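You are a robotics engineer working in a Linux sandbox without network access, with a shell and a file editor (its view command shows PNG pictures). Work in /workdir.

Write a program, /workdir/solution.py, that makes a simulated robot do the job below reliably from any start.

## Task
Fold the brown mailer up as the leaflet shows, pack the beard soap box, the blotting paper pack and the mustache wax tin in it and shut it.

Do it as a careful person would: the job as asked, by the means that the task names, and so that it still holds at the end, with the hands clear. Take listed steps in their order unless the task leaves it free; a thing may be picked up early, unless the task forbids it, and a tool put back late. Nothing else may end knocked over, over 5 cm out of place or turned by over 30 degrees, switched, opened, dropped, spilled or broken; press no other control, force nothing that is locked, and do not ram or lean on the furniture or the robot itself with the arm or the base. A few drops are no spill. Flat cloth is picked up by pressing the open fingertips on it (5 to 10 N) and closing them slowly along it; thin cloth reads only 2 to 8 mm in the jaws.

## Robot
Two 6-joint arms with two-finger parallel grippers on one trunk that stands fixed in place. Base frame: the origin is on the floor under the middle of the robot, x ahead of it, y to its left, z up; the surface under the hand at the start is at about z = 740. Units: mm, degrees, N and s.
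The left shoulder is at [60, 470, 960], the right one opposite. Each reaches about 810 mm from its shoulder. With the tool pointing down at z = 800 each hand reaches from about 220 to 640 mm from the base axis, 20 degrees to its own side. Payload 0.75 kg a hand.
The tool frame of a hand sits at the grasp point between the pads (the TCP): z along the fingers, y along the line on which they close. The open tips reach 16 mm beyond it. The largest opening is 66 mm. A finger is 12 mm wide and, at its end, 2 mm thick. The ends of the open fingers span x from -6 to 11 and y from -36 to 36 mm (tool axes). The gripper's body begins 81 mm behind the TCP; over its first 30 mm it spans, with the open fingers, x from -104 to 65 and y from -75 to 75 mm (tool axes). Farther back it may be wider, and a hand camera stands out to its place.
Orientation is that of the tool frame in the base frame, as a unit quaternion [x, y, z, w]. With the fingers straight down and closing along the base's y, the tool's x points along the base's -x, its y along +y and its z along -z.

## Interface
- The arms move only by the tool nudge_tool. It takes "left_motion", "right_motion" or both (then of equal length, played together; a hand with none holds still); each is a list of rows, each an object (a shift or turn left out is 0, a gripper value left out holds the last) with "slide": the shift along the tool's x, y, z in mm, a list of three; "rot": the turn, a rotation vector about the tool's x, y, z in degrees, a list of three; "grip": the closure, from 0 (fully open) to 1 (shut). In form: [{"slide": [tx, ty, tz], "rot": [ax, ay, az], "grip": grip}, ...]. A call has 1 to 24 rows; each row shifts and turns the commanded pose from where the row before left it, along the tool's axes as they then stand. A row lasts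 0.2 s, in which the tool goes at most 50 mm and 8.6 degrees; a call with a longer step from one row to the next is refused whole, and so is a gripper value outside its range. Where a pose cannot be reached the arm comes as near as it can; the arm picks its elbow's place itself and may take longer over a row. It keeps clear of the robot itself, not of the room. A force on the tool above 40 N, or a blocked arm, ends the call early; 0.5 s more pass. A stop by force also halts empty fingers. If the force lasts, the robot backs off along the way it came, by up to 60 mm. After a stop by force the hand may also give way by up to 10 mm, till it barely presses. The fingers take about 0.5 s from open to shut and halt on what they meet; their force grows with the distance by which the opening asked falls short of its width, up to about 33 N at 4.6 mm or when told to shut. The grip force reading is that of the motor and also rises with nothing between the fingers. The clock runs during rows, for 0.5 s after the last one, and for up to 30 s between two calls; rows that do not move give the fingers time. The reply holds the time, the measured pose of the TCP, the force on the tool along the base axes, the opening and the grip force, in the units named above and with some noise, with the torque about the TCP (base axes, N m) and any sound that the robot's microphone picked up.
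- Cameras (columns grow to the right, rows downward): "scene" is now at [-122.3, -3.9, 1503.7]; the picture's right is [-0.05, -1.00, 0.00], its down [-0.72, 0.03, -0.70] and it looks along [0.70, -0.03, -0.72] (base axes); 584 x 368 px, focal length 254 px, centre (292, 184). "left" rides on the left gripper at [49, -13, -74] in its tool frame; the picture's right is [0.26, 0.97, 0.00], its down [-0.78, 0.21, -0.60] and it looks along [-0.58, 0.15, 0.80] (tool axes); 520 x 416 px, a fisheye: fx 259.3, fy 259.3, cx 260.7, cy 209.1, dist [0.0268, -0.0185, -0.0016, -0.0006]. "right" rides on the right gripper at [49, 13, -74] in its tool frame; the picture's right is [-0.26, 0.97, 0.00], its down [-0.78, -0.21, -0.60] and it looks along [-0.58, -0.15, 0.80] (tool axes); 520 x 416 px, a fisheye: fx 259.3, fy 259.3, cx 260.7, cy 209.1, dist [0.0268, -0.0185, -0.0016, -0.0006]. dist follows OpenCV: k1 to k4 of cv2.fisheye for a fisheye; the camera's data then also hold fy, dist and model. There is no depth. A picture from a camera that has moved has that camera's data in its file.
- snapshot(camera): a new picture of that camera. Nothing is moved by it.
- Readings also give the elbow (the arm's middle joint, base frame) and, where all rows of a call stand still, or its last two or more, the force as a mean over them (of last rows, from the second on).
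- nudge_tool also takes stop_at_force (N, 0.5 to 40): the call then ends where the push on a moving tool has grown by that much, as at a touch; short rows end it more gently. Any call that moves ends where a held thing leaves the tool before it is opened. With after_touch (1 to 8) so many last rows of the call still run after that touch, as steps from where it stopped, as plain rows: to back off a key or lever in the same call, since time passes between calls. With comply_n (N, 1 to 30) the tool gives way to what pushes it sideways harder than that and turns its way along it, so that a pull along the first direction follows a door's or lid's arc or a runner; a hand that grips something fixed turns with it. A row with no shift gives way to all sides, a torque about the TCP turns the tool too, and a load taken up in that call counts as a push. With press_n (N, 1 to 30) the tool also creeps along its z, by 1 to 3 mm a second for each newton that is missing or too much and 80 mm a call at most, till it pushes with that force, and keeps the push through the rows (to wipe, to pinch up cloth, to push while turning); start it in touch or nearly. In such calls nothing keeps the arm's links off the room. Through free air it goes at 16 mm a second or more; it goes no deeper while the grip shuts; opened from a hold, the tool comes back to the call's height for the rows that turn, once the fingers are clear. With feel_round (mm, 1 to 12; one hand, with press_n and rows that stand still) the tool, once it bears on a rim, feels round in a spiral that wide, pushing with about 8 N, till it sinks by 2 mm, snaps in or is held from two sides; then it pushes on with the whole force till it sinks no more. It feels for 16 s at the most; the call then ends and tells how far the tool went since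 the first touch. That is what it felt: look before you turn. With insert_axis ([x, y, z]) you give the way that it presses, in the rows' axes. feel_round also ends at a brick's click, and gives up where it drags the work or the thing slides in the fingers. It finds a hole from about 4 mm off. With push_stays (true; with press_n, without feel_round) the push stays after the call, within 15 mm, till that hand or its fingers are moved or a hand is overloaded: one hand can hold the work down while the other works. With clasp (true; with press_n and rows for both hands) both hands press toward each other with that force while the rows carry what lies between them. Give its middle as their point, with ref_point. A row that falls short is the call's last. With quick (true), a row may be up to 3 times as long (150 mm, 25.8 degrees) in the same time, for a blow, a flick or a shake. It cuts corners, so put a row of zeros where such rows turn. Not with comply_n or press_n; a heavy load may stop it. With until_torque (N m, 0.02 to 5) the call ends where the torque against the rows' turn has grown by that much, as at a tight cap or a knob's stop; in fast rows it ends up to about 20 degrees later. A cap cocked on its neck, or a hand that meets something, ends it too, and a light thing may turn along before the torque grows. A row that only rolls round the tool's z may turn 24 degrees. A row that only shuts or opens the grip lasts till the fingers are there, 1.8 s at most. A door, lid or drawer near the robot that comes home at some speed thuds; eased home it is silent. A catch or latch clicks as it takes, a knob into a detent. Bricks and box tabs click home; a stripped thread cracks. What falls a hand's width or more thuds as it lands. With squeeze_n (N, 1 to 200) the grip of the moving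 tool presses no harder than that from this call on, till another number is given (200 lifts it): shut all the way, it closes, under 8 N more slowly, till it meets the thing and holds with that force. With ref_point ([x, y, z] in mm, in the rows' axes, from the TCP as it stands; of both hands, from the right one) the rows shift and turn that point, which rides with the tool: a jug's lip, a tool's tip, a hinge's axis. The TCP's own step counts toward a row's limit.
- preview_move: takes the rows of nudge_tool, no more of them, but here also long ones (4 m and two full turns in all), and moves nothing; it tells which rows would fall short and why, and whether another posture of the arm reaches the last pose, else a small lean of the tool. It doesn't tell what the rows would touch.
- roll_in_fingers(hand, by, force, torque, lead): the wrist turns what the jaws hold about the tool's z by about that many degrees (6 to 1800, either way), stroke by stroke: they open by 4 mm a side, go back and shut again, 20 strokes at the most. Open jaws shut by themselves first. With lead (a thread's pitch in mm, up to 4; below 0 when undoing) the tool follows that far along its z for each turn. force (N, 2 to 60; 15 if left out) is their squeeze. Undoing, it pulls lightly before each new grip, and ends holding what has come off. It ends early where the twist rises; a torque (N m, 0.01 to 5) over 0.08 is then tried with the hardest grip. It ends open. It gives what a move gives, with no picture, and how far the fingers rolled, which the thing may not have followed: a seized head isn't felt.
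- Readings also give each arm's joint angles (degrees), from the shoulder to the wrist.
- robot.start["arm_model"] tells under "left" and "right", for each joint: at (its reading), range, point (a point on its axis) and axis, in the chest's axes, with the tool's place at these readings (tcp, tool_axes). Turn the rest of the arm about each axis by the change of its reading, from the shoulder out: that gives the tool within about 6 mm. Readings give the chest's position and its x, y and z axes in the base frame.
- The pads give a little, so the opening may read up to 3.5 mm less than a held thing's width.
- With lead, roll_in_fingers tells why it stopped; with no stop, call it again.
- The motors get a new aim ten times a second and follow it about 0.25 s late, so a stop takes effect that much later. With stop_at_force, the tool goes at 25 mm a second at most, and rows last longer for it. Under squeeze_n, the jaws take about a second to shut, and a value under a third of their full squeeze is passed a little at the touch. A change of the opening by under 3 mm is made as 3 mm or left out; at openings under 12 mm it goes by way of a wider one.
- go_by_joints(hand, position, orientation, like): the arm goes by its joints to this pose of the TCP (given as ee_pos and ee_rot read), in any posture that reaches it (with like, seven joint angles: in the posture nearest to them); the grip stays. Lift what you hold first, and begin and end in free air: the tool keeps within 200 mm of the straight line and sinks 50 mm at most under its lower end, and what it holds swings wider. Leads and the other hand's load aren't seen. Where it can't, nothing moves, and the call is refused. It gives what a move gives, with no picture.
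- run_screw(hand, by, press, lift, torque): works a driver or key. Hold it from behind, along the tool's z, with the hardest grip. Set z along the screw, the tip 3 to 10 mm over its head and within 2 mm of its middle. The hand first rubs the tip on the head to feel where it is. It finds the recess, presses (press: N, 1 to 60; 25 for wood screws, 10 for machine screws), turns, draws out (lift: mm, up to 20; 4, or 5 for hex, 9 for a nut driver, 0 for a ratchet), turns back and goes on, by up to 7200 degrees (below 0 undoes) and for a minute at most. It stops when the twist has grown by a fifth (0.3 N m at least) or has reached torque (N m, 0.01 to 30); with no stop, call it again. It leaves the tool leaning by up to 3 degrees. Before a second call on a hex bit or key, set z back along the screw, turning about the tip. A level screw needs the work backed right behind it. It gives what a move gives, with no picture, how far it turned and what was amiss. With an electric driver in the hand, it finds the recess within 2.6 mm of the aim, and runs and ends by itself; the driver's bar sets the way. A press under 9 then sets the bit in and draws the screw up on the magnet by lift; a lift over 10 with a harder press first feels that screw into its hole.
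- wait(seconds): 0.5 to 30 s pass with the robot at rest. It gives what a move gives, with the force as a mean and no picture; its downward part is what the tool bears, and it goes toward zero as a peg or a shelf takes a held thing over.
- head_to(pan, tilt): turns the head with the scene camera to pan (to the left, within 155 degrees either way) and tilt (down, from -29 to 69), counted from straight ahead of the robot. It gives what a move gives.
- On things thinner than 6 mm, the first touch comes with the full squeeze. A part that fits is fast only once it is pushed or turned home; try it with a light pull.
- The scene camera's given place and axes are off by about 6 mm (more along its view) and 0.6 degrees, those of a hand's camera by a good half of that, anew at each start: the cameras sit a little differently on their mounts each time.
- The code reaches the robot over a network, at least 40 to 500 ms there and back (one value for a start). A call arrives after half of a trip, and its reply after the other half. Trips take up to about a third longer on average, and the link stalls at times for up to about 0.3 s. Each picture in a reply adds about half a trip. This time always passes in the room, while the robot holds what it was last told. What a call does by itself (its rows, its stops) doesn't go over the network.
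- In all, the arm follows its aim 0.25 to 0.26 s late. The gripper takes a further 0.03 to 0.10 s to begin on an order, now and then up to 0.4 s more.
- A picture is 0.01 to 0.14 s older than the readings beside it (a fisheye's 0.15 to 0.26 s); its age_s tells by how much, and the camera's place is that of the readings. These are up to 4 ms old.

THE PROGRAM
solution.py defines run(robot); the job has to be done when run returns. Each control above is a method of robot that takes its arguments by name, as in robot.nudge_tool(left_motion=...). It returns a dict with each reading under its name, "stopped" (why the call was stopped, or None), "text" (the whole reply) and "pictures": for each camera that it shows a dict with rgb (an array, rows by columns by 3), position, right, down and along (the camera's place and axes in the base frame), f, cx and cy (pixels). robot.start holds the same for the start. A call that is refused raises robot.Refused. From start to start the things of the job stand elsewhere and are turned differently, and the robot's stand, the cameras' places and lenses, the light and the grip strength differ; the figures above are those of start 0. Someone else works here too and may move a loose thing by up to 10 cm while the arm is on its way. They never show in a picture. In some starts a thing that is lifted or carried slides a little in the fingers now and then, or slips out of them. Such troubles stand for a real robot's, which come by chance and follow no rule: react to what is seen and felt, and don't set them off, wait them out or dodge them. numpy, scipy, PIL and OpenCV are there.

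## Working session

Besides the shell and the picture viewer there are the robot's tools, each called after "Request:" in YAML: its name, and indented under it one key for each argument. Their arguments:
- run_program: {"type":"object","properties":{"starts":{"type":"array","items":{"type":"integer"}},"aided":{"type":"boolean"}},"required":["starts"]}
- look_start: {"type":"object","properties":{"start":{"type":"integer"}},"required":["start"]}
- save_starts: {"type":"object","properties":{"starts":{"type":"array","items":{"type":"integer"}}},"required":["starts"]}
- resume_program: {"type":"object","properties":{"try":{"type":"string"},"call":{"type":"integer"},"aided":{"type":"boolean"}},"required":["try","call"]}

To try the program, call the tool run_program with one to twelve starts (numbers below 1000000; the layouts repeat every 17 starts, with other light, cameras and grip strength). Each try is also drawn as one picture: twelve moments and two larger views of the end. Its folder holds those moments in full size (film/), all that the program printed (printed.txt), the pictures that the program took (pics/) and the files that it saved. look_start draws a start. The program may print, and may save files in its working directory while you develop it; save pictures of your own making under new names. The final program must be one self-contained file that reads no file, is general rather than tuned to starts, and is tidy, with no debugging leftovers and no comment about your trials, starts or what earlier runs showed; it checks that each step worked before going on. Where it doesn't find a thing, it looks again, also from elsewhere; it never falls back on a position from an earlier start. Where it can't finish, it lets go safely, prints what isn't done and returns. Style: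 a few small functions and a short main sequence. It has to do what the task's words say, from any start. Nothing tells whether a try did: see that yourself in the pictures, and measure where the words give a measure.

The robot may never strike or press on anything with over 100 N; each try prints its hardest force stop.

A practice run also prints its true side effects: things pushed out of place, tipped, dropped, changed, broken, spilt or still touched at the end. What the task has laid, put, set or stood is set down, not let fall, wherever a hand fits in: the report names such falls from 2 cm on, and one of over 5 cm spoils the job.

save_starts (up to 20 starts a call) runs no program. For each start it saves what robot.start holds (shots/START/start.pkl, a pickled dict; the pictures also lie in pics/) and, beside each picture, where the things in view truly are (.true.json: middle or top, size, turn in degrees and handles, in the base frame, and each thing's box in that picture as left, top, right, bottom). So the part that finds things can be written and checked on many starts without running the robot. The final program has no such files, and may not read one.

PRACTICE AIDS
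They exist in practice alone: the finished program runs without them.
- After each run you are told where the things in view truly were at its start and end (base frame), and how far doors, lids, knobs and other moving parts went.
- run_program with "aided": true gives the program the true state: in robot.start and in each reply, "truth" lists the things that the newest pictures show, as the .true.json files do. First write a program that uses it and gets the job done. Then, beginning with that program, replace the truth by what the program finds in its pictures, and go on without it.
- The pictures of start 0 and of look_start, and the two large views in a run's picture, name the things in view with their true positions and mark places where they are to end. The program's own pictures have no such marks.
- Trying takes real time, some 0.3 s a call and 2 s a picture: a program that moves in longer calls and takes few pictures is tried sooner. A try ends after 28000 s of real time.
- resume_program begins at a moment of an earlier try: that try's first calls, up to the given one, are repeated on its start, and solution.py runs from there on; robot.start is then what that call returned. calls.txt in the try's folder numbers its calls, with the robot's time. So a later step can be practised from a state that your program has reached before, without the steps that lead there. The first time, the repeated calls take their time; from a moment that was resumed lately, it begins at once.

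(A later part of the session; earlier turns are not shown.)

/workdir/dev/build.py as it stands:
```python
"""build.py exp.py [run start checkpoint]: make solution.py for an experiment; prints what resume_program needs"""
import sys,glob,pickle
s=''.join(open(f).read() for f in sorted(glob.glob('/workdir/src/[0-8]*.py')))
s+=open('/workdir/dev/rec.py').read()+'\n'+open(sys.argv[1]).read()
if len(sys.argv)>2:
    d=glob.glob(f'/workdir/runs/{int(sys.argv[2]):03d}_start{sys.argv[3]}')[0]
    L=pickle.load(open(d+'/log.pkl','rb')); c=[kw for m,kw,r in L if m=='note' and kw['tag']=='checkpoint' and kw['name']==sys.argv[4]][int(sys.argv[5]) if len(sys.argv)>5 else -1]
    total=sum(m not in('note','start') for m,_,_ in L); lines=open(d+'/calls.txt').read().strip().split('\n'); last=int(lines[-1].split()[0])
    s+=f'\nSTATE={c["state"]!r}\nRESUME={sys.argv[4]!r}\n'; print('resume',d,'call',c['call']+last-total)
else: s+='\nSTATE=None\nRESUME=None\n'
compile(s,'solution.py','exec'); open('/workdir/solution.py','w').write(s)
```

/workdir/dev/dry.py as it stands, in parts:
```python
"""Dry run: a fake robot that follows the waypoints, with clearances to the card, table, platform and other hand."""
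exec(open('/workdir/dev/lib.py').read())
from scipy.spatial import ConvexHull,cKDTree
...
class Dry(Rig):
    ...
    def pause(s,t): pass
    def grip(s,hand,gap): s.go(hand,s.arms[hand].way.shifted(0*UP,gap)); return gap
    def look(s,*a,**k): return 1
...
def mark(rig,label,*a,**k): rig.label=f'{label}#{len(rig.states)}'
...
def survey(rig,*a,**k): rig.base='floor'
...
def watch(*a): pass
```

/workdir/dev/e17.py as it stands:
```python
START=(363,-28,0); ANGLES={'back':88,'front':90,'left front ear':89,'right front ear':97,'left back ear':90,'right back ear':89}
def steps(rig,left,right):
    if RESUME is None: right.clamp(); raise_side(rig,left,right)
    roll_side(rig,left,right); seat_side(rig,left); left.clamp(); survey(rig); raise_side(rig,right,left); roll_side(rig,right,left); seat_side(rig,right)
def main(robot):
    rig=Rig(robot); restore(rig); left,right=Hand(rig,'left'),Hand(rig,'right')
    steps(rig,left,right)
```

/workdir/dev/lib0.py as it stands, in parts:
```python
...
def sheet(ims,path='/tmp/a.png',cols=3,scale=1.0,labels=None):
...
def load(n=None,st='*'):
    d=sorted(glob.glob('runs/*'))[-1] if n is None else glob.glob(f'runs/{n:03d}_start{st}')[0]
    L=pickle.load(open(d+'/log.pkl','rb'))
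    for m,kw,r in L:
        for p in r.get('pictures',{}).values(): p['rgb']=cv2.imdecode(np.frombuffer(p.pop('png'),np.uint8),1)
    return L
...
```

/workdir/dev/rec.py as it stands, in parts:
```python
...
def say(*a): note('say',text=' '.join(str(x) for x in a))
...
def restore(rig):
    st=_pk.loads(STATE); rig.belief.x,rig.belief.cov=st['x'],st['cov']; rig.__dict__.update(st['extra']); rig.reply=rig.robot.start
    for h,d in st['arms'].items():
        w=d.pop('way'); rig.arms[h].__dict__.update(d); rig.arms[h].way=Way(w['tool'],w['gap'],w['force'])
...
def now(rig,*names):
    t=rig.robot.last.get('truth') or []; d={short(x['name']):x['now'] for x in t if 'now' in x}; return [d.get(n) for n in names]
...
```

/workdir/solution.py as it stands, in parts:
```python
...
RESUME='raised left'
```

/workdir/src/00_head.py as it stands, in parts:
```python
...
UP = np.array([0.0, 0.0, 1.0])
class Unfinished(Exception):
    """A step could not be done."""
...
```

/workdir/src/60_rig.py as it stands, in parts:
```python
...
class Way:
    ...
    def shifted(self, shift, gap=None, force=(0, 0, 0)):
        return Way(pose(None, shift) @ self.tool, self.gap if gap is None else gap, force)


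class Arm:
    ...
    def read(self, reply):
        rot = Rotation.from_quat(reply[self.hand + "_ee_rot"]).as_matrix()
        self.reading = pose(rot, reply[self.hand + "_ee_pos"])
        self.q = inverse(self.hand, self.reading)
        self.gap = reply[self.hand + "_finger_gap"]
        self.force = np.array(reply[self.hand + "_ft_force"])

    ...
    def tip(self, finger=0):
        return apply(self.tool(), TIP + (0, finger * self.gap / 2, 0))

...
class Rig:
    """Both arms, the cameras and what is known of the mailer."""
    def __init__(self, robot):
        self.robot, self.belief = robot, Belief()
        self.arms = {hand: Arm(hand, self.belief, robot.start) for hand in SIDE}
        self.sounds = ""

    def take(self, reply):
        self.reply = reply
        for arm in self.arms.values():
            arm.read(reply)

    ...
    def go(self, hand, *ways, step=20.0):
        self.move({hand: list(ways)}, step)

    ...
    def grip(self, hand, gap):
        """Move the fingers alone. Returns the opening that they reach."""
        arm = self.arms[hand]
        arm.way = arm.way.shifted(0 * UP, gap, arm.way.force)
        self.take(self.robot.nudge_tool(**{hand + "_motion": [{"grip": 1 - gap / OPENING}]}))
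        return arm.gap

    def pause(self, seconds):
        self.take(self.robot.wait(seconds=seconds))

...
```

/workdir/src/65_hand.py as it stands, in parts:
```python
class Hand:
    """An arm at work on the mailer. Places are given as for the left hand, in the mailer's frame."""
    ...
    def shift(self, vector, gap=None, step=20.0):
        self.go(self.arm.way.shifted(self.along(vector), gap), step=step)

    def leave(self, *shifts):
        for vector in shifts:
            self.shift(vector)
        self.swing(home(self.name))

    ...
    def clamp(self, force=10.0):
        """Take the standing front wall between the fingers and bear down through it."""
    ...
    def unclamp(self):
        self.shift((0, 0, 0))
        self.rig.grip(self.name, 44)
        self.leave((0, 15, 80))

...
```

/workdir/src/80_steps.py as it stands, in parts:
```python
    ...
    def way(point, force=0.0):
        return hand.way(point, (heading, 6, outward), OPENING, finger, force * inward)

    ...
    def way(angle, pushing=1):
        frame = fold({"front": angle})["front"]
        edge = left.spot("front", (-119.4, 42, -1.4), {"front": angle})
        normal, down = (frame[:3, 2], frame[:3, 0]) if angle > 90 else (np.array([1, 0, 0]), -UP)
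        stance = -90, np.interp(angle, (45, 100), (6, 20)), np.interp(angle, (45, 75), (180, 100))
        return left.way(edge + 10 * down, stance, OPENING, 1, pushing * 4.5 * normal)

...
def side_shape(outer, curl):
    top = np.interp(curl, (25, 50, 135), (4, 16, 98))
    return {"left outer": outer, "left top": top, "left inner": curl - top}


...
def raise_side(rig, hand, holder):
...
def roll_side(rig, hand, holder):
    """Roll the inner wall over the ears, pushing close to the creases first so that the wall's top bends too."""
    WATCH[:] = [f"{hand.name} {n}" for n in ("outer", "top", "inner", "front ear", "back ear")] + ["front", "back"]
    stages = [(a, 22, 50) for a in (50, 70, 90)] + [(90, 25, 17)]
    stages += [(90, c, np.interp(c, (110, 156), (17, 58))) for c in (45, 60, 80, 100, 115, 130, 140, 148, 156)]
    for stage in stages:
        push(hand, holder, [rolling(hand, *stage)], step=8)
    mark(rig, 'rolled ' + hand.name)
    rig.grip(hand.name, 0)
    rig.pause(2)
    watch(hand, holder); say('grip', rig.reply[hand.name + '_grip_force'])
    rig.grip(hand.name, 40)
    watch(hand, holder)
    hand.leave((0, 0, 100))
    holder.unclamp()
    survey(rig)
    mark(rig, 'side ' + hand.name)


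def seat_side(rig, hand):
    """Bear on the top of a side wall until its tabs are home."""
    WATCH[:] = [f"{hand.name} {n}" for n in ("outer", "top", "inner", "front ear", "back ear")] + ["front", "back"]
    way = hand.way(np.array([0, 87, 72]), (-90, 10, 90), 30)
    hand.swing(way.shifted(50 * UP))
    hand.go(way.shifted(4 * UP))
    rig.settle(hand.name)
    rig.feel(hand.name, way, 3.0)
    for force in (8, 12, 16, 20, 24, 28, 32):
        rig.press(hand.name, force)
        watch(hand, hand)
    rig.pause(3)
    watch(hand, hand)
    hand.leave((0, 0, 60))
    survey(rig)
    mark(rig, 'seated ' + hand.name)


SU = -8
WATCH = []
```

```bash
cd /workdir; sed -i "s/; say('grip', rig.reply\[hand.name + '_grip_force'\])/; say('grip', rig.reply.get(hand.name + '_grip_force'))/" src/80_steps.py; dev/de dev/e17.py | grep -A1 "raised\|side\|rolled";  python3 dev/build.py dev/e17.py 35 15 "raised left"
```

```text
raised left#208 [208-246] l: reach 505 j2 45 roll 0..11 bend 46..57 twist -147..-125 r: reach 412 j2 30 roll 24..24 bend 30..30 twist 124..124
     l:eye/Lwing 2@246, l:rail/other+25 -0@245, r:eye/other+25 -3@245
rolled left#247 [247-367] l: reach 516 j2 45 roll 0..0 bend 57..81 twist -125..26 r: reach 414 j2 30 roll 0..24 bend 30..81 twist 26..129
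     l:eye/Lwing 2@247, l:rail/other+25 -5@251, r:eye/other+25 -7@251, 
side left#368 [368-481] l: reach 495 j2 34 roll 0..8 bend 53..81 twist 26..138
     l:rail/Lwing 1@422
--
raised right#695 [695-733] l: reach 458 j2 36 roll 19..19 bend 35..35 twist 133..133 r: reach 460 j2 38 roll 0..12 bend 42..52 twist -155..-129
     r:eye/Rwing 2@733, l:eye/other+25 -3@732, r:rail/other+25 -3@732
rolled right#734 [734-855] l: reach 458 j2 36 roll 0..19 bend 35..81 twist 26..137 r: reach 473 j2 38 roll 0..0 bend 50..81 twist -129..26
     l:eye/other+25 -7@739, r:eye/Rwing 2@734, r:rail/other+25 -7@740, 
side right#856 [856-951] r: reach 454 j2 28 roll 0..9 bend 48..81 twist 26..132
     r:rail/Rwing 1@904
resume /workdir/runs/035_start15 call 402
```

```bash
cd /workdir; sed -i "s/way = hand.way(np.array(\[0, 87, 72\]), (-90, 10, 90), 30)/way = hand.way(np.array([-28, 87, 72]), (-90, 10, 90), 14)/" src/80_steps.py; dev/de dev/e17.py | grep -A1 "^side";  python3 dev/build.py dev/e17.py 35 15 "raised left"
```

```text
side left#368 [368-484] l: reach 478 j2 31 roll 0..8 bend 50..81 twist 26..140
seated left#485 [485-654] l: reach 467 j2 36 roll 0..19 bend 35..80 twist 28..139 r: reach 422 j2 26 roll 0..9 bend 34..80 twist -150..22
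--
side right#859 [859-956] r: reach 436 j2 25 roll 0..9 bend 45..81 twist 26..135
resume /workdir/runs/035_start15 call 402
```

Request:
resume_program:
  try: "035_start15"
  call: 402
  aided: true

```text
start 15: the program ran to its end; ended at 975 s after 155 calls; force stops 0; side effects: none; picture: runs/038_start15/film.png
truly, at the start (base frame, mm): brown mailer middle [318.0, -7.0, 741.0], turned -86.0 degrees; beard soap box middle [407.0, 363.0, 750.0], turned -117.0 degrees; brown mailer inside top [322.0, -7.0, 743.0], turned -86.0 degrees; blotting paper pack middle [553.0, 312.0, 749.0], turned 105.0 degrees; mustache wax tin middle [384.0, -289.0, 749.0], turned -163.0 degrees; brown mailer left inner wall middle [305.0, 186.0, 741.0], turned to 0.0 degrees (shut 90.0, open 0.0); brown mailer left wall top middle [307.0, 152.0, 741.0], turned to 0.0 degrees (shut 90.0, open 0.0); brown mailer right front ear middle [239.0, -128.0, 741.0], turned to -0.0 degrees (shut 90.0, open 0.0); brown mailer right outer wall middle [326.0, -132.0, 741.0], turned to -0.0 degrees (shut 90.0, open 0.0); brown mailer left back ear middle [397.0, 113.0, 741.0], turned to 0.0 degrees (shut 90.0, open 0.0); brown mailer front wall middle [230.0, -13.0, 741.0], turned to 0.0 degrees (shut 90.0, open 0.0); brown mailer left outer wall middle [309.0, 117.0, 741.0], turned to -0.0 degrees (shut 90.0, open 0.0); brown mailer right wall top middle [328.0, -167.0, 741.0], turned to 0.0 degrees (shut 90.0, open 0.0); brown mailer right inner wall middle [331.0, -201.0, 741.0], turned to 0.0 degrees (shut 90.0, open 0.0); brown mailer right back ear middle [412.0, -116.0, 741.0], turned to 0.0 degrees (shut 90.0, open 0.0); brown mailer left lid wing middle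 [485.0, 109.0, 741.0], turned to 0.0 degrees (shut 90.0, open 0.0)
truly, at the end (base frame, mm): brown mailer middle [373.0, -23.0, 741.0], turned -95.0 degrees; beard soap box middle [407.0, 363.0, 750.0], turned -117.0 degrees; brown mailer inside top [377.0, -24.0, 743.0], turned -95.0 degrees; blotting paper pack middle [553.0, 312.0, 749.0], turned 105.0 degrees; mustache wax tin middle [371.0, -284.0, 749.0], turned -151.0 degrees; brown mailer right lid wing middle [424.0, -134.0, 860.0], turned to -0.7 degrees (shut 90.0, open 0.0); brown mailer right wall top middle [365.0, -113.0, 806.0], turned to 69.8 degrees (shut 90.0, open 0.0); brown mailer left lid wing middle [442.0, 76.0, 860.0], turned to 1.0 degrees (shut 90.0, open 0.0); brown mailer left wall top middle [385.0, 108.0, 794.0], turned to 53.0 degrees (shut 90.0, open 0.0); brown mailer tuck flap middle [436.0, -29.0, 942.0], turned to -0.5 degrees (shut 90.0, open 0.0); brown mailer right outer wall middle [365.0, -116.0, 773.0], turned to 89.8 degrees (shut 90.0, open 0.0); brown mailer right inner wall middle [366.0, -109.0, 776.0], turned to 107.8 degrees (shut 90.0, open 0.0); brown mailer right back ear middle [398.0, -116.0, 773.0], turned to 89.5 degrees (shut 90.0, open 0.0); brown mailer right front ear middle [334.0, -110.0, 771.0], turned to 89.5 degrees (shut 90.0, open 0.0); brown mailer left inner wall middle [382.0, 78.0, 804.0], turned to 63.4 degrees (shut 90.0, open 0.0); brown mailer left outer wall middle [383.0, 90.0, 766.0], turned to 50.7 degrees (shut 90.0, open 0.0)
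truly, parts that move: brown mailer left inner wall turns from 90 (shut) to 0 (open) degrees: 0 at the start, 0 to 109.7 on the way, 63.4 at the end; brown mailer left wall top turns from 90 (shut) to 0 (open) degrees: 0 at the start, 0 to 98.1 on the way, 53 at the end; brown mailer right front ear turns from 90 (shut) to 0 (open) degrees: -0 at the start, -0 to 96.9 on the way, 89.5 at the end; brown mailer right outer wall turns from 90 (shut) to 0 (open) degrees: -0 at the start, -0 to 90.4 on the way, 89.8 at the end; brown mailer left back ear turns from 90 (shut) to 0 (open) degrees: 0 at the start, 0 to 91.3 on the way, 89.1 at the end; brown mailer front wall turns from 90 (shut) to 0 (open) degrees: 0 at the start, 0 to 91.3 on the way, 90.6 at the end; brown mailer left outer wall turns from 90 (shut) to 0 (open) degrees: -0 at the start, -0 to 90.4 on the way, 50.7 at the end; brown mailer right wall top turns from 90 (shut) to 0 (open) degrees: 0 at the start, 0 to 98.5 on the way, 69.8 at the end
```

```bash
cd /workdir; dev/ss 2>&1 | cut -c1-140 | sed -n '9,32p;44,80p'
```

```text
[-1] 90 68 40 90 91 90 88 | want [ -8 102  59] off [-6.  -1.3 -3.5] gap 66 F [-2  2  4] [ 0 -1 19]
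[-1] 90 82 38 90 91 90 88 | want [-8 99 51] off [-5.4 -1.3 -2.8] gap 66 F [-2  2  3] [ 1 -1 19]
[-1] 88 92 35 89 91 90 88 | want [-8 91 36] off [-4.9 -2.8  0.2] gap 66 F [-2  1  3] [ 0 -1 19]
[-1] 88 98 38 89 90 90 88 | want [-8 88 26] off [-4.6 -4.3  0.6] gap 62 F [-2  2  2] [ 0 -1 18]
[-1] 89 98 45 89 90 90 88 | want [-8 86 18] off [-4.7 -5.3  1.5] gap 55 F [-2  3  3] [ 1 -1 19]
[-1] 89 98 52 89 90 90 88 | want [-8 86 10] off [-5.  -5.7  2.5] gap 50 F [-2  2  3] [ 1 -2 18]
[0] T rolled left front 90 back 88 Louter 89 Ltop 98 Linner 52 LfrontE 89 LbackE 90 RfrontE 97 RbackE 89 | box 361 -33 742 -1 0 bel [361.9 -
[0] 90 70 110 90 90 90 88 | want [-8 86 10] off [-1.   1.   0.6] gap 8 F [-3  7  4] [ 0 -3 21]
[0] grip 13.6
[0] 90 70 109 90 90 90 88 | want [-8 86 10] off [-3.3 -2.7  0.5] gap 40 F [-1  1  1] [ 0 -3 20]
[1] shares 0.92
[2] T side left Louter 90 Ltop 70 RfrontE 97 RbackE 89 | box 361 -29 741 0 0 bel [362.5 -28.4  -0.6] F [ 2 -1  0] [2 1 0]
[2] 90 70 108 90 90 90 88 | want [-28  87  69] off [-1.3  1.6 -1. ] gap 14 F [-1  0  9] [-1  0  9]
[2] 90 70 108 90 90 90 88 | want [-28  87  69] off [-1.3  1.6 -1.1] gap 14 F [-1  1 11] [-1  1 11]
[2] 90 70 108 90 90 90 88 | want [-28  87  69] off [-1.   1.4 -1. ] gap 14 F [-1  1 16] [-1  1 16]
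[2] 90 70 108 90 90 90 88 | want [-28  87  69] off [-1.   1.5 -1.1] gap 14 F [-1  0 19] [-1  0 19]
[2] 90 70 107 90 90 90 88 | want [-28  87  69] off [-1.   1.7 -1.1] gap 14 F [ 0 -1 23] [ 0 -1 23]
[2] 90 71 107 90 90 90 88 | want [-28  87  69] off [-0.9  1.7 -1.2] gap 14 F [ 0 -2 29] [ 0 -2 29]
[2] 90 71 107 90 90 90 88 | want [-28  87  69] off [-0.9  1.9 -1.3] gap 14 F [ 1 -2 34] [ 1 -2 34]
[2] 90 71 107 90 90 90 88 | want [-28  87  69] off [-1.2  2.4 -1.4] gap 14 F [ 1 -2 30] [ 1 -2 30]
[3] JUMPED
[3] shares 0.92
[4] T seated left Louter 90 Ltop 70 Linner 108 RfrontE 97 RbackE 89 | box 360 -18 741 0 0 bel [360.3 -17.6   0.1] F [ 3 -2  0] [1 1 0]
[5] shares 0.89
[8] 52 8 19 97 - 91 88 | want [ -8 188  95] off [-0.3 -2.1 -0.9] gap 66 F [-2  3  2] [ 0  0 19]
[8] 71 7 17 97 89 91 - | want [ -8 149 110] off [-1.4 -1.8 -2.5] gap 66 F [-2  2  0] [-2  2 22]
[8] 90 8 18 97 90 91 - | want [ -8 108 111] off [-1.9 -1.5 -2.1] gap 66 F [-2  3  0] [-2  1 21]
[8] 90 14 26 97 90 91 - | want [ -8 120  80] off [-3.2 -7.5  0.6] gap 66 F [ 0 -1  4] [-2  3 19]
[8] 90 25 31 97 90 91 - | want [ -8 114  77] off [-3.8 -5.1 -2.1] gap 66 F [-3  4  3] [-2  3 18]
[8] 90 37 31 97 90 91 - | want [ -8 109  74] off [-3.7 -3.9 -2.5] gap 66 F [-2  3  4] [-1  2 18]
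[8] 89 59 31 97 90 91 - | want [ -8 105  67] off [-3.5 -1.6 -4. ] gap 66 F [-2  1  5] [ 1 -1 18]
[8] 90 80 29 97 90 91 - | want [ -8 102  59] off [-3.7 -0.7 -4.8] gap 66 F [-2  2  4] [ 1 -1 20]
[8] 90 92 27 97 90 91 - | want [-8 99 51] off [-3.5 -2.1 -3.9] gap 66 F [-2  1  3] [ 1 -2 19]
[8] 90 98 30 97 90 91 - | want [-8 91 36] off [-3.2 -3.6 -1.9] gap 66 F [-2  1  3] [ 1 -2 20]
[8] 90 98 38 95 90 91 - | want [-8 88 26] off [-3.  -4.4 -1.3] gap 62 F [-2  1  3] [ 0  0 18]
[8] 90 98 44 94 90 91 88 | want [-8 86 18] off [-3.1 -5.3  0. ] gap 55 F [-2  2  3] [ 0  0 18]
[8] 90 98 52 93 90 91 88 | want [-8 86 10] off [-3.  -5.9 -0.5] gap 50 F [-1  1  1] [ 0  1 19]
[9] T rolled right front 91 back 88 Louter 83 Ltop 56 Linner 72 LfrontE 89 LbackE 89 Router 90 Rtop 98 Rinner 52 RfrontE 93 RbackE 90 | box 
[9] 90 70 110 90 90 91 88 | want [-8 86 10] off [ 1.9  1.1 -0.9] gap 8 F [-1  5  7] [ 0  1 20]
[9] grip 24.3
[9] 90 69 109 90 90 91 88 | want [-8 86 10] off [ 1.7  1.1 -1. ] gap 40 F [0 0 0] [ 0  1 20]
[10] JUMPED
[10] shares 0.84
[11] T side right Louter 52 Ltop 53 Linner 63 Router 90 Rtop 70 Rinner 109 RfrontE 90 RbackE 90 | box 376 -15 741 -5 0 bel [375.9 -14.2  -4.
[11] 90 70 108 90 90 91 88 | want [-28  87  68] off [-1.1  1.1 -0.9] gap 14 F [-1  0  7] [-1  0  7]
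[11] 90 70 108 90 90 91 88 | want [-28  87  68] off [-0.7  0.2 -1. ] gap 14 F [ 0  1 11] [ 0 -1 11]
[11] 90 70 108 90 90 91 88 | want [-28  87  68] off [-0.6  0.4 -1.1] gap 14 F [-2  2 16] [-2 -2 16]
[11] 90 70 108 90 90 91 88 | want [-28  87  68] off [-0.6  0.3 -1.1] gap 14 F [-1  2 19] [-1 -2 19]
[11] 90 70 108 90 90 91 88 | want [-28  87  68] off [-0.5  0.4 -1.1] gap 14 F [ 0 -1 24] [ 0  1 24]
[11] 90 70 108 90 90 91 88 | want [-28  87  68] off [-0.4  0.4 -1.2] gap 14 F [-1  0 30] [-1  0 30]
[11] 90 70 107 90 90 91 88 | want [-28  87  68] off [-0.4  0.5 -1.3] gap 14 F [ 1 -1 32] [ 1  1 32]
[11] 90 71 107 90 90 91 88 | want [-28  87  68] off [-0.4  0.5 -1.3] gap 14 F [ 1 -1 33] [ 1  1 33]
[12] JUMPED
[12] shares 0.87
[13] T seated right Louter 51 Ltop 53 Linner 63 Router 90 Rtop 70 Rinner 108 RfrontE 90 RbackE 90 | box 373 -23 741 -5 0 bel [373.1 -22.9  -
```

```bash
cd /workdir; python3 - <<'E'
exec(open('/workdir/dev/lib.py').read())
def short(n): return n[13:].replace('lid wing','wing').replace('wall top','top').replace(' wall','').replace(' flap','')
for run in (37,38):
  L=load(run,'15'); last=None
  for m,kw,r in L:
    if m=='note':
        if kw['tag']=='state': print('<',kw['label'],'>',end=' ')
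        continue
    d={short(x['name']):x['now'] for x in r.get('truth') or [] if 'now' in x}
    b=[x['centre'][:2] for x in r.get('truth') or [] if x['name']=='brown mailer']
    v=tuple(d.get(n) for n in ('left outer','left top','left inner'))
    if v!=last and v[1] and v[1]>50 and any(v): print(f"{r['time']:.0f}:",*v,b[0][1] if b else '','|',end=' ')
    last=v
  print()
E
```

```text
739: 89.1 97.2 64.1 -34.0 | 742: 88.9 97.7 56.2 -34.0 | 743: 89.1 97.9 63.1 -33.0 | 744: 89.2 74.6 97.0 -33.0 | 746: 89.2 74.7 96.9 -33.0 | 747: 89.2 75.8 95.0 -34.0 | 749: 89.9 69.3 109.5 -35.0 | 750: 89.9 71.0 109.1 -35.0 | < squeezed > 760: 89.9 69.5 109.0 -35.0 | 767: 89.8 69.5 108.9 -35.0 | Traceback (most recent call last):
  File "<stdin>", line 12, in <module>
KeyError: 'time'
```

```bash
cd /workdir; python3 - <<'E'
exec(open('/workdir/dev/lib.py').read())
L=load(37,'15'); P=[r['pictures']['left']['rgb'] for m,kw,r in L if m=='snapshot' and 'left' in r['pictures']]
sheet([cv2.resize(p[100:400,60:460],None,fx=1.5,fy=1.5,interpolation=cv2.INTER_CUBIC) for p in P],cols=2)
E
```

```text
(no output)
```

View /tmp/a.png

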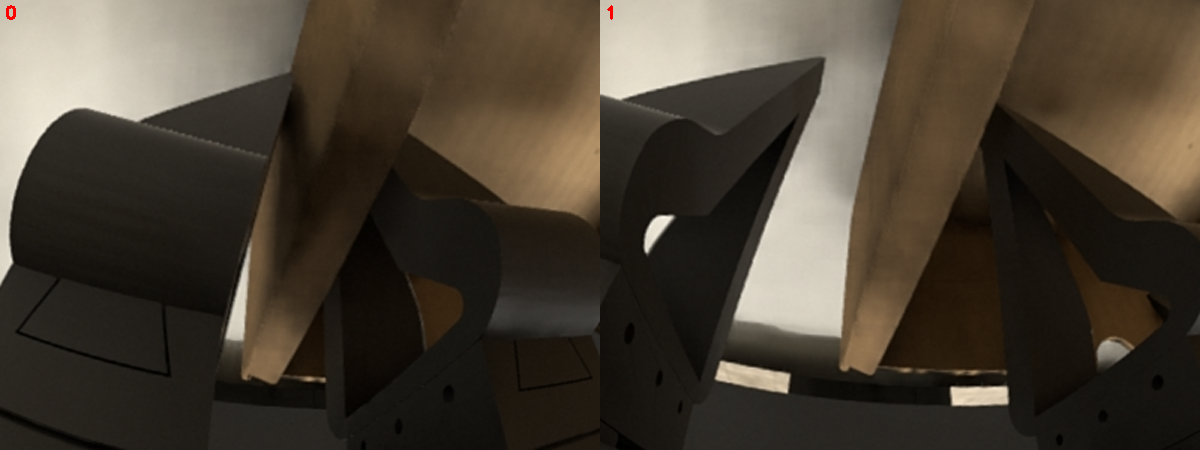

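```bash
cd /workdir; python3 - <<'E'
exec(open('/workdir/dev/lib.py').read())
def short(n): return n[13:].replace('lid wing','wing').replace('wall top','top').replace(' wall','').replace(' flap','')
L=load(38,'15'); last=None;t=0
for m,kw,r in L:
    if m=='note':
        if kw['tag']=='state': print('\n<',kw['label'],'>',end=' ')
        continue
    d={short(x['name']):x['now'] for x in r.get('truth') or [] if 'now' in x}; t=r.get('time',t)
    b=[x['centre'][:2] for x in r.get('truth') or [] if x['name']=='brown mailer']
    v=tuple(d.get(n) for n in ('left outer','left top','left inner'))
    if (v,b)!=last and v[1] and v[1]>50 and t>735 and t<935: print(f"{t:.0f}:",*v,int(b[0][1]) if b else '','|',end=' ')
    last=v,b
E
```

```text
736: 88.7 98.0 44.6 -33 | 737: 88.8 98.1 52.0 -33 | 737: 88.9 98.1 52.1 -33 | 
< rolled left > 739: 90.0 70.4 109.7 -35 | 742: 90.0 70.5 109.6 -35 | 743: 89.9 69.6 109.0 -35 | 745: 89.9 69.5 109.0 -35 | 750: 89.8 69.5 108.8 -35 | 755: 89.8 69.5 108.5 -35 | 758: 89.8 69.6 108.4 -29 | 759: 89.8 69.6 108.4 -29 | 761: None 69.6 108.4 -29 | 764: 89.8 69.6 108.4 -29 | 764: 89.8 69.6 None -29 | 
< side left > 770: 89.8 69.6 108.4 -29 | 780: 89.8 69.6 108.3 -29 | 781: 89.8 69.8 108.1 -29 | 782: 89.8 69.9 107.9 -29 | 783: 89.8 70.0 107.9 -29 | 784: 89.8 70.0 107.8 -29 | 786: 89.8 70.1 107.7 -29 | 787: 89.8 70.2 107.6 -29 | 788: 89.8 70.2 107.5 -29 | 789: 89.8 70.3 107.4 -29 | 790: 89.7 70.4 107.3 -29 | 792: 89.7 70.5 107.2 -29 | 792: 89.7 70.6 107.1 -29 | 793: 89.7 70.6 107.0 -29 | 794: 89.7 70.7 106.9 -29 | 798: 89.7 70.7 106.8 -29 | 800: 89.8 69.9 107.5 -18 | 
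< seated left > 814: 89.8 69.8 107.6 -18 | 817: 89.8 69.8 107.5 -18 | 819: 89.8 69.8 107.4 -18 | 821: 89.7 69.7 107.4 -18 | 826: 89.7 69.7 107.2 -18 | 830: 89.7 69.7 107.0 -18 | 834: 89.7 69.7 106.9 -18 | 835: 89.7 69.7 106.8 -18 | 838: 89.7 69.7 106.7 -18 | 842: 89.7 69.7 106.6 -18 | 846: 89.7 69.7 106.5 -18 | 849: 89.7 69.7 106.4 -18 | 852: 89.7 69.7 106.2 -18 | 853: 89.7 69.8 106.2 -18 | 854: 89.7 69.8 106.1 -18 | 855: 89.7 69.8 106.0 -18 | 856: 89.7 69.9 106.0 -18 | 857: 89.7 69.9 105.9 -18 | 858: 89.6 69.9 105.9 -18 | 859: 89.6 69.9 105.8 -18 | 860: 89.6 70.0 105.7 -18 | 863: 89.6 70.0 105.6 -19 | 867: 89.6 70.1 105.4 -19 | 870: 89.6 70.2 105.1 -19 | 874: 89.6 70.3 104.9 -19 | 
< pry left inner > 878: 83.0 55.7 72.5 -19 | 
< raised right > 893: 83.0 55.8 72.5 -19 | 
< rolled right > 907: 82.9 55.2 73.1 -16 | 910: 83.0 55.2 73.1 -16 | 912: 83.0 55.3 73.1 -16 | 927: 83.0 55.3 73.1 -18 | 928: 81.6 54.3 70.9 -17 | 930: 51.7 53.0 63.4 -15 | 
< side right > 
< seated right > 
```

```bash
cd /workdir; cat > dev/e18.py <<'E'
def main(robot):
    rig=Rig(robot); restore(rig); hand,holder=Hand(rig,'left'),Hand(rig,'right')
    WATCH[:] = [f"{hand.name} {n}" for n in ("outer", "top", "inner")]
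    def w(gap,z,v=90,force=(0,0,0)): return hand.way(np.array([SU,v,z]),(0,0,90),gap,force=force)
    def g(t): say(t,now(rig,*WATCH),'grip',rig.reply['left_grip_force'],rig.arms['left'].gap,'tip',hand.tip(),'F',hand.arm.force)
    def sq(n): rig.take(robot.nudge_tool(left_motion=[{'grip':1.0}],squeeze_n=n)); hand.arm.way.gap=0
    rig.grip('left',0); g('shut')
    sq(4); g('light'); rig.pause(3); g('light+3')
    hand.go(w(0,6,87),step=1); g('light down')
    sq(200); rig.grip('left',20); hand.go(w(20,36,87)); g('up')
    rig.grip('left',0); g('shut')
    for z,f in ((33,4),(30,8),(26,12),(22,16),(18,20),(14,20)):
        hand.go(w(0,z,87,(0,0,-f)),step=2); g(f'down {z}')
    hand.go(hand.arm.way.shifted(0*UP)); g('relax')
    rig.grip('left',20); g('open'); rig.pause(10); g('open+10')
    mark(rig,'opened')
E
python3 dev/build.py dev/e18.py 38 15 "rolled left"
```

```text
resume /workdir/runs/038_start15 call 416
```

Request:
resume_program:
  try: "038_start15"
  call: 416
  aided: true

```text
start 15: the program ran to its end; ended at 772 s after 18 calls; force stops 0; side effects: worder box front is still touched; picture: runs/039_start15/film.png
truly, at the start (base frame, mm): brown mailer middle [318.0, -7.0, 741.0], turned -86.0 degrees; beard soap box middle [407.0, 363.0, 750.0], turned -117.0 degrees; brown mailer inside top [322.0, -7.0, 743.0], turned -86.0 degrees; blotting paper pack middle [553.0, 312.0, 749.0], turned 105.0 degrees; mustache wax tin middle [384.0, -289.0, 749.0], turned -163.0 degrees; brown mailer left inner wall middle [305.0, 186.0, 741.0], turned to 0.0 degrees (shut 90.0, open 0.0); brown mailer left wall top middle [307.0, 152.0, 741.0], turned to 0.0 degrees (shut 90.0, open 0.0); brown mailer right front ear middle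 [239.0, -128.0, 741.0], turned to -0.0 degrees (shut 90.0, open 0.0); brown mailer right outer wall middle [326.0, -132.0, 741.0], turned to -0.0 degrees (shut 90.0, open 0.0); brown mailer left back ear middle [397.0, 113.0, 741.0], turned to 0.0 degrees (shut 90.0, open 0.0); brown mailer front wall middle [230.0, -13.0, 741.0], turned to 0.0 degrees (shut 90.0, open 0.0); brown mailer left outer wall middle [309.0, 117.0, 741.0], turned to -0.0 degrees (shut 90.0, open 0.0); brown mailer right wall top middle [328.0, -167.0, 741.0], turned to 0.0 degrees (shut 90.0, open 0.0); brown mailer right inner wall middle [331.0, -201.0, 741.0], turned to 0.0 degrees (shut 90.0, open 0.0); brown mailer right back ear middle [412.0, -116.0, 741.0], turned to 0.0 degrees (shut 90.0, open 0.0); brown mailer left lid wing middle [485.0, 109.0, 741.0], turned to 0.0 degrees (shut 90.0, open 0.0)
truly, at the end (base frame, mm): brown mailer middle [363.0, -35.0, 742.0], turned -92.0 degrees; beard soap box middle [407.0, 363.0, 750.0], turned -117.0 degrees; brown mailer inside top [367.0, -35.0, 743.0], turned -92.0 degrees; mustache wax tin middle [371.0, -284.0, 749.0], turned -151.0 degrees; brown mailer left outer wall middle [366.0, 58.0, 773.0], turned to 89.6 degrees (shut 90.0, open 0.0); brown mailer left front ear middle [334.0, 56.0, 772.0], turned to 89.5 degrees (shut 90.0, open 0.0); brown mailer left inner wall middle [366.0, 51.0, 775.0], turned to 97.5 degrees (shut 90.0, open 0.0); brown mailer left wall top middle [366.0, 55.0, 805.0], turned to 81.7 degrees (shut 90.0, open 0.0); brown mailer front wall middle [306.0, -33.0, 773.0], turned to 89.8 degrees (shut 90.0, open 0.0); brown mailer left back ear middle [398.0, 54.0, 772.0], turned to 89.5 degrees (shut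 90.0, open 0.0); brown mailer right front ear middle [328.0, -121.0, 772.0], turned to 96.9 degrees (shut 90.0, open 0.0); brown mailer right back ear middle [392.0, -127.0, 772.0], turned to 88.7 degrees (shut 90.0, open 0.0); brown mailer right outer wall middle [359.0, -160.0, 742.0], turned to 0.6 degrees (shut 90.0, open 0.0); brown mailer back wall middle [420.0, -37.0, 773.0], turned to 88.3 degrees (shut 90.0, open 0.0); brown mailer left lid wing middle [425.0, 68.0, 860.0], turned to 1.1 degrees (shut 90.0, open 0.0); brown mailer right wall top middle [358.0, -195.0, 742.0], turned to 0.8 degrees (shut 90.0, open 0.0)
truly, parts that move: brown mailer left inner wall turns from 90 (shut) to 0 (open) degrees: 0 at the start, 0 to 109.7 on the way, 97.5 at the end; brown mailer left wall top turns from 90 (shut) to 0 (open) degrees: 0 at the start, 0 to 98.1 on the way, 81.7 at the end; brown mailer right front ear turns from 90 (shut) to 0 (open) degrees: -0 at the start, -0 to 96.9 on the way, 96.9 at the end; brown mailer right outer wall turns from 90 (shut) to 0 (open) degrees: -0 at the start, -0 to 0.7 on the way, 0.6 at the end; brown mailer left back ear turns from 90 (shut) to 0 (open) degrees: 0 at the start, 0 to 91.3 on the way, 89.5 at the end; brown mailer front wall turns from 90 (shut) to 0 (open) degrees: 0 at the start, 0 to 89.9 on the way, 89.8 at the end; brown mailer left outer wall turns from 90 (shut) to 0 (open) degrees: -0 at the start, -0 to 90.4 on the way, 89.6 at the end; brown mailer right wall top turns from 90 (shut) to 0 (open) degrees: 0 at the start, 0 to 0.8 on the way, 0.8 at the end
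```

```bash
cd /workdir; dev/ss 2>&1 | cut -c1-150
```

```text
/workdir/runs/039_start15
[-1] shut [90.0, 70.4, 109.7] grip 13.7 8.5 tip [-9.  87.1 10.5] F [-3.4  7.1  2.6]
[-1] light [90.0, 70.4, 109.6] grip 13.4 8.5 tip [-9.  87.  10.5] F [-2.4  6.9  3.7]
[-1] light+3 [90.0, 70.6, 109.5] grip 13.4 8.5 tip [-8.9 87.  10.3] F [-2.8  7.1  4.7]
[-1] light down [89.8, 79.9, 100.5] grip 13.6 8.5 tip [-8.9 87.2  9.3] F [-0.9  2.6  8.8]
[-1] up [89.6, 80.1, 99.2] grip 0.0 19.6 tip [-8.9 87.4 36. ] F [-0.3 -1.2 -1. ]
[-1] SOUND heard: click, click
[-1] shut [89.8, 80.7, 99.6] grip 24.3 8.5 tip [-8.9 87.4 36.3] F [ 1.1 -2.1 -0.5]
[-1] down 33 [90.0, 80.7, 99.6] grip 23.6 8.5 tip [-8.7 87.2 35.9] F [-0.2  0.4 16.6]
[-1] down 30 [90.3, 80.7, 99.6] grip 23.6 8.5 tip [-8.6 86.9 35.7] F [-3.   2.8 23.8]
[-1] down 26 [90.3, 80.8, 99.6] grip 23.9 8.5 tip [-8.3 86.8 34.2] F [-4.8  4.6 25.8]
[-1] down 22 [90.0, 81.1, 99.3] grip 23.9 8.5 tip [-8.  87.1 30.8] F [-2.4  2.6 27. ]
[-1] down 18 [90.0, 81.4, 99.0] grip 23.9 8.7 tip [-7.6 87.2 22.9] F [ 0.8 -1.  27.4]
[-1] down 14 [89.9, 81.8, 98.6] grip 23.3 8.5 tip [-7.6 87.2 19.2] F [-1.   0.1 26.6]
[-1] relax [90.0, 81.9, 98.5] grip 23.7 8.5 tip [-7.8 87.1 19. ] F [-2.3  2.8 14.8]
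[-1] open [89.6, 81.7, 97.5] grip 0.0 20.5 tip [-9.2 88.9 12.6] F [0.3 0.3 0.9]
[-1] open+10 [89.6, 81.7, 97.5] grip 0.2 20.5 tip [-9.5 89.7 10.9] F [-0.8  1.2  0.6]
[0] T opened front 90 back 88 Louter 90 Ltop 82 Linner 98 LfrontE 90 LbackE 90 RfrontE 97 RbackE 89 | box 363 -35 742 -2 0 bel [361.9 -29.5  -0.8] F [
```

```bash
cd /workdir; python3 - <<'E'
p='src/60_rig.py'; s=open(p).read()
s=s.replace('''        self.sounds = ""
''','''        self.clicks = 0
''').replace('''        self.reply = reply
        for arm''','''        self.reply = reply
        self.clicks += reply.get("heard", "").count("click")
        for arm''')
open(p,'w').write(s)
p='src/80_steps.py'; s=open(p).read()
a=s.index("    rig.grip(hand.name, 0)\n    rig.pause(2)\n    watch(hand, holder); say"); b=s.index('def seat_side')
s=s[:a]+'''

def latch_side(rig, hand, holder):
    """Squeeze the rolled wall together and draw the inner wall down until both its tabs have clicked."""
    WATCH[:] = [f"{hand.name} {n}" for n in ("outer", "top", "inner")]
    clicks = rig.clicks
    for height in (10, 30, 20, 35):
        if height > 10:
            hand.go(hand.way(np.array([SU, 89, height]), (0, 0, 90), 24))
        rig.grip(hand.name, 0)
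        watch(hand, holder)
        for force in (8, 13, 18):
            hand.go(hand.arm.way.shifted(0 * UP, force=-force * UP))
            watch(hand, holder)
        hand.shift((0, 0, 0))
        rig.grip(hand.name, 24)
        watch(hand, holder)
        if rig.clicks >= clicks + 2:
            break
    else:
        raise Unfinished(f"the tabs of the {hand.name} wall did not click")
    hand.leave((0, 0, 100))
    holder.unclamp()
    survey(rig)
    mark(rig, 'side ' + hand.name)


'''+s[b:]
s=s.replace("for force in (8, 12, 16, 20, 24, 28, 32):","for force in (12, 20, 30):")
open(p,'w').write(s)
exec(open('/workdir/dev/lib.py').read())
for m,kw,r in load(39,'15'):
    if 'click' in r.get('text',''): print({k:v for k,v in r.items() if 'click' in str(v) and k!='text'})
E
sed -i 's/    def grip(s,hand,gap): s.go/    clicks=0\n    def grip(s,hand,gap): s.clicks+=1; s.go/' dev/dry.py
cat > dev/e17.py <<'E'
START=(363,-28,0); ANGLES={'back':88,'front':90,'left front ear':89,'right front ear':97,'left back ear':90,'right back ear':89}
def steps(rig,left,right):
    if RESUME is None: right.clamp(); raise_side(rig,left,right); roll_side(rig,left,right)
    latch_side(rig,left,right); left.clamp(); survey(rig); raise_side(rig,right,left); roll_side(rig,right,left); latch_side(rig,right,left); seat_side(rig,right)
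def main(robot):
    rig=Rig(robot); restore(rig); left,right=Hand(rig,'left'),Hand(rig,'right')
    steps(rig,left,right)
E
python3 dev/build.py dev/e17.py 38 15 "rolled left"
```

```text
{'heard': 'click, click'}
resume /workdir/runs/038_start15 call 416
```

Request:
resume_program:
  try: "038_start15"
  call: 416
  aided: true

```text
start 15: the program ran to its end; ended at 970 s after 139 calls; force stops 0; side effects: none; picture: runs/040_start15/film.png
truly, at the start (base frame, mm): brown mailer middle [318.0, -7.0, 741.0], turned -86.0 degrees; beard soap box middle [407.0, 363.0, 750.0], turned -117.0 degrees; brown mailer inside top [322.0, -7.0, 743.0], turned -86.0 degrees; blotting paper pack middle [553.0, 312.0, 749.0], turned 105.0 degrees; mustache wax tin middle [384.0, -289.0, 749.0], turned -163.0 degrees; brown mailer left inner wall middle [305.0, 186.0, 741.0], turned to 0.0 degrees (shut 90.0, open 0.0); brown mailer left wall top middle [307.0, 152.0, 741.0], turned to 0.0 degrees (shut 90.0, open 0.0); brown mailer right front ear middle [239.0, -128.0, 741.0], turned to -0.0 degrees (shut 90.0, open 0.0); brown mailer right outer wall middle [326.0, -132.0, 741.0], turned to -0.0 degrees (shut 90.0, open 0.0); brown mailer left back ear middle [397.0, 113.0, 741.0], turned to 0.0 degrees (shut 90.0, open 0.0); brown mailer front wall middle [230.0, -13.0, 741.0], turned to 0.0 degrees (shut 90.0, open 0.0); brown mailer left outer wall middle [309.0, 117.0, 741.0], turned to -0.0 degrees (shut 90.0, open 0.0); brown mailer right wall top middle [328.0, -167.0, 741.0], turned to 0.0 degrees (shut 90.0, open 0.0); brown mailer right inner wall middle [331.0, -201.0, 741.0], turned to 0.0 degrees (shut 90.0, open 0.0); brown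 mailer right back ear middle [412.0, -116.0, 741.0], turned to 0.0 degrees (shut 90.0, open 0.0); brown mailer left lid wing middle [485.0, 109.0, 741.0], turned to 0.0 degrees (shut 90.0, open 0.0)
truly, at the end (base frame, mm): brown mailer middle [359.0, -40.0, 741.0], turned -91.0 degrees; beard soap box middle [407.0, 363.0, 750.0], turned -117.0 degrees; brown mailer inside top [363.0, -40.0, 743.0], turned -91.0 degrees; blotting paper pack middle [553.0, 312.0, 749.0], turned 105.0 degrees; mustache wax tin middle [371.0, -284.0, 749.0], turned -152.0 degrees; brown mailer right lid wing middle [414.0, -146.0, 860.0], turned to -0.8 degrees (shut 90.0, open 0.0); brown mailer right wall top middle [357.0, -130.0, 805.0], turned to 88.1 degrees (shut 90.0, open 0.0); brown mailer tuck flap middle [418.0, -41.0, 942.0], turned to -0.5 degrees (shut 90.0, open 0.0); brown mailer right outer wall middle [357.0, -133.0, 773.0], turned to 89.6 degrees (shut 90.0, open 0.0); brown mailer left lid wing middle [419.0, 64.0, 860.0], turned to 1.0 degrees (shut 90.0, open 0.0); brown mailer right inner wall middle [357.0, -126.0, 774.0], turned to 91.2 degrees (shut 90.0, open 0.0); brown mailer right back ear middle [389.0, -131.0, 772.0], turned to 89.5 degrees (shut 90.0, open 0.0); brown mailer right front ear middle [325.0, -129.0, 772.0], turned to 89.5 degrees (shut 90.0, open 0.0); brown mailer lid middle [417.0, -41.0, 859.0], turned to -0.0 degrees (shut 90.0, open 0.0); brown mailer left wall top middle [361.0, 50.0, 805.0], turned to 80.5 degrees (shut 90.0, open 0.0); brown mailer left outer wall middle [362.0, 54.0, 773.0], turned to 89.6 degrees (shut 90.0, open 0.0)
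truly, parts that move: brown mailer left inner wall turns from 90 (shut) to 0 (open) degrees: 0 at the start, 0 to 109.7 on the way, 98.7 at the end; brown mailer left wall top turns from 90 (shut) to 0 (open) degrees: 0 at the start, 0 to 98.1 on the way, 80.5 at the end; brown mailer right front ear turns from 90 (shut) to 0 (open) degrees: -0 at the start, -0 to 96.9 on the way, 89.5 at the end; brown mailer right outer wall turns from 90 (shut) to 0 (open) degrees: -0 at the start, -0 to 90.5 on the way, 89.6 at the end; brown mailer left back ear turns from 90 (shut) to 0 (open) degrees: 0 at the start, 0 to 89.6 on the way, 89.5 at the end; brown mailer front wall turns from 90 (shut) to 0 (open) degrees: 0 at the start, 0 to 89.9 on the way, 89.8 at the end; brown mailer left outer wall turns from 90 (shut) to 0 (open) degrees: -0 at the start, -0 to 90 on the way, 89.6 at the end; brown mailer right wall top turns from 90 (shut) to 0 (open) degrees: 0 at the start, 0 to 98.6 on the way, 88.1 at the end
```

```bash
cd /workdir; dev/ss 2>&1 | cut -c1-130 | awk 'NR<=16 || /rolled right/{f=1} NR>16&&/shares/&&!g{f=0} /rolled right/{g=1;f=1} f'
```

```text
/workdir/runs/040_start15
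[-1] 90 70 110 | want [-8 86 10] off [-1.   1.1  0.7] gap 8 F [-3  7  3] [ 0 -2 21]
[-1] 90 72 109 | want [-8 86 10] off [-0.9  1.   0.5] gap 8 F [-1  2 11] [ 1 -2 18]
[-1] SOUND heard: click, click
[-1] 90 80 100 | want [-8 86 10] off [-1.   1.1 -0.5] gap 8 F [ 0 -1 15] [ 0 -1 18]
[-1] 90 80 100 | want [-8 86 10] off [-0.9  1.2 -2.7] gap 8 F [ 0  0 18] [ 1 -2 19]
[-1] 90 80 99 | want [-8 86 10] off [-1.2  1.3 -2.6] gap 24 F [-2  1 -1] [ 0 -2 20]
[0] shares 0.92
[1] T side left Louter 90 Ltop 80 RfrontE 97 RbackE 89 | box 360 -30 741 0 0 bel [361.9 -28.9  -0.8] F [2 0 0] [1 1 0]
[2] shares 0.9
[3] 0 1 -0 97 89 90 88 | want [ -8 192   3] off [-0.3 -3.9 -0.6] gap 66 F [-3 12  2] [-1  6 21]
[3] -0 14 26 97 89 90 - | want [ -8 186  36] off [  0.2 -11.1   4.1] gap 66 F [0 6 0] [ 0  5 20]
[3] 0 14 33 97 89 90 - | want [ -8 186  36] off [ -1.6 -16.8   5.9] gap 66 F [1 4 0] [-1  6 22]
[3] 0 1 14 97 89 90 88 | want [ -8 198  13] off [-2.1 -1.  -1.8] gap 66 F [1 0 1] [ 1 -4 22]
[3] -0 1 15 97 89 90 88 | want [ -8 192   3] off [-1.8 -7.3  0. ] gap 66 F [-1 11  3] [ 0  5 23]
[3] 41 10 28 97 89 90 - | want [ -8 131  95] off [ -4.3 -10.6   1. ] gap 66 F [-2  3  0] [ 0 -1 20]
[3] 42 10 28 97 89 90 - | want [ -8 131  95] off [ -4.1 -11.7   1.2] gap 66 F [-2  3  0] [ 1  0 21]
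[4] T pry left inner front 90 Louter 90 Ltop 80 Linner 99 LfrontE 90 LbackE 90 Router 42 Rtop 10 Rinner 28 RfrontE 97 RbackE 89 | 
[4] 90 14 32 97 - 90 - | want [ -8  42 109] off [-1.9 -2.7 -0.8] gap 25 F [-3  4  0] [ 1  1 22]
[4] - 1 16 97 - 90 89 | want [ -8 192 139] off [-0.1 -1.6  0.9] gap 25 F [ 2 -2 -1] [ 1 -2 20]
[5] T raised right front 90 back 89 Louter 90 Ltop 80 Linner 99 LfrontE 90 LbackE 90 Router 49 Rinner 16 RfrontE 97 | box 362 -25 
[5] 51 4 21 97 - 90 89 | want [ -8 188  95] off [-0.5 -1.6 -0.3] gap 66 F [-2  3  2] [ 0 -2 18]
[5] 70 4 20 97 89 90 - | want [ -8 149 110] off [-2.1 -2.1 -1.1] gap 66 F [-2  2  1] [ 2 -1 20]
[5] 90 4 20 97 90 90 - | want [ -8 108 111] off [-1.3 -1.6 -1.8] gap 66 F [-2  2  1] [ 1  0 20]
[5] 90 9 24 97 90 90 - | want [ -8 120  80] off [-3.5 -5.8 -0. ] gap 66 F [1 0 2] [ 0  2 26]
[5] 90 19 32 97 90 90 - | want [ -8 114  77] off [-3.7 -3.9 -2.4] gap 65 F [-2  4  3] [ 0  2 24]
[5] 90 32 32 97 90 90 - | want [ -8 109  74] off [-3.7 -2.8 -2.3] gap 66 F [-2  3  5] [ 1  1 24]
[5] 90 54 32 97 90 90 - | want [ -8 105  67] off [-3.7 -2.1 -3.2] gap 66 F [-2  1  5] [ 1 -1 23]
[5] 90 80 30 97 90 90 - | want [ -8 102  59] off [-3.7 -1.1 -3.9] gap 66 F [-1  2  4] [ 1 -1 24]
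[5] 90 92 27 97 90 90 - | want [-8 99 51] off [-3.3 -2.9 -2.8] gap 66 F [-1  2  3] [ 1 -1 23]
[5] 90 98 31 96 90 90 - | want [-8 91 36] off [-3.2 -3.4 -0.8] gap 66 F [-2  1  3] [ 0 -2 23]
[5] 90 99 39 95 90 90 - | want [-8 88 26] off [-2.8 -4.6  0.3] gap 62 F [-2  1  2] [ 0 -2 23]
[5] 90 99 46 94 90 90 89 | want [-8 86 18] off [-2.4 -5.7  0.6] gap 55 F [-2  1  2] [ 2 -3 22]
[5] 90 98 55 92 90 90 89 | want [-8 86 10] off [-3.  -5.   0.7] gap 50 F [-1  1  3] [ 1 -2 22]
[6] T rolled right front 90 back 89 Louter 90 Ltop 80 Linner 99 LfrontE 90 LbackE 90 Router 90 Rtop 98 Rinner 55 RfrontE 92 RbackE
[6] 90 70 110 | want [-8 86 10] off [ 0.5 -1.1  0.8] gap 8 F [-1  3  7] [ 0  1 22]
[6] 90 70 110 | want [-8 86 10] off [ 0.5 -1.1  0.8] gap 8 F [ 0  2 13] [ 0  0 21]
[6] 90 71 109 | want [-8 86 10] off [ 0.5 -1.1  0.6] gap 8 F [-1  0 18] [ 1 -2 21]
[6] 90 73 107 | want [-8 86 10] off [ 0.6 -1.1  0.4] gap 8 F [-1  2 22] [ 1 -1 20]
[6] 90 77 102 | want [-8 86 10] off [ 0.4 -1.4  0.1] gap 24 F [0 0 0] [ 0  1 23]
[6] 90 78 102 | want [-8 89 30] off [-4.3 -1.8 -1.1] gap 8 F [ 1 -6  0] [ 1  0 22]
[6] 90 78 102 | want [-8 89 30] off [-4.4 -1.7 -1. ] gap 8 F [ 3 -6  2] [ 2 -3 20]
[6] 90 78 102 | want [-8 89 30] off [-4.5 -1.6 -1.1] gap 8 F [ 4 -8  5] [ 1 -3 19]
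[6] 90 78 102 | want [-8 89 30] off [-4.5 -1.5 -1.3] gap 8 F [ 4 -7  8] [ 2 -4 18]
[6] 90 78 101 | want [-8 89 30] off [-5.9 -1.4 -1.3] gap 25 F [0 2 1] [ 1 -1 20]
[6] 90 79 101 | want [-8 89 20] off [-3.6 -0.3 -3.3] gap 8 F [-1 -1  3] [ 1 -2 20]
[6] 90 80 101 | want [-8 89 20] off [-3.6 -0.2 -3.6] gap 8 F [ 1 -2 10] [ 3 -4 18]
[6] 90 80 100 | want [-8 89 20] off [-3.5 -0.1 -3.7] gap 8 F [-1 -2 16] [ 2 -5 19]
[6] SOUND heard: click, click
[6] 90 80 100 | want [-8 89 20] off [-3.5 -0.2 -3.8] gap 8 F [-1 -2 21] [ 1 -4 19]
[6] 90 80 99 | want [-8 89 20] off [-1.1  2.2 -3.7] gap 24 F [0 0 1] [ 0 -1 22]
[7] shares 0.89
[8] T side right Louter 90 Ltop 80 Router 90 Rtop 80 Rinner 99 RfrontE 90 RbackE 90 | box 363 -30 741 -1 0 bel [361.6 -27.3  -0.8]
[8] 90 80 99 90 90 90 89 | want [-28  87  66] off [ 0.4  0.9 -0.3] gap 14 F [ 0  0 11] [ 0  0 11]
[8] 90 81 98 90 90 90 89 | want [-28  87  66] off [ 0.4  0.3 -0.3] gap 14 F [ 1 -1 19] [ 1  1 19]
[8] 90 86 93 90 90 90 89 | want [-28  87  66] off [ 0.6  1.9 -0.7] gap 14 F [ 1 -2 30] [ 1  2 30]
[8] 90 89 92 90 90 90 89 | want [-28  87  66] off [ 0.6  2.2 -0.8] gap 14 F [ 2 -2 31] [ 2  2 31]
[9] JUMPED
[9] shares 0.88
[10] T seated right Louter 90 Ltop 80 Router 90 Rtop 88 Rinner 91 RfrontE 90 RbackE 90 | box 359 -40 741 -1 0 bel [358.7 -39.7  -0
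```

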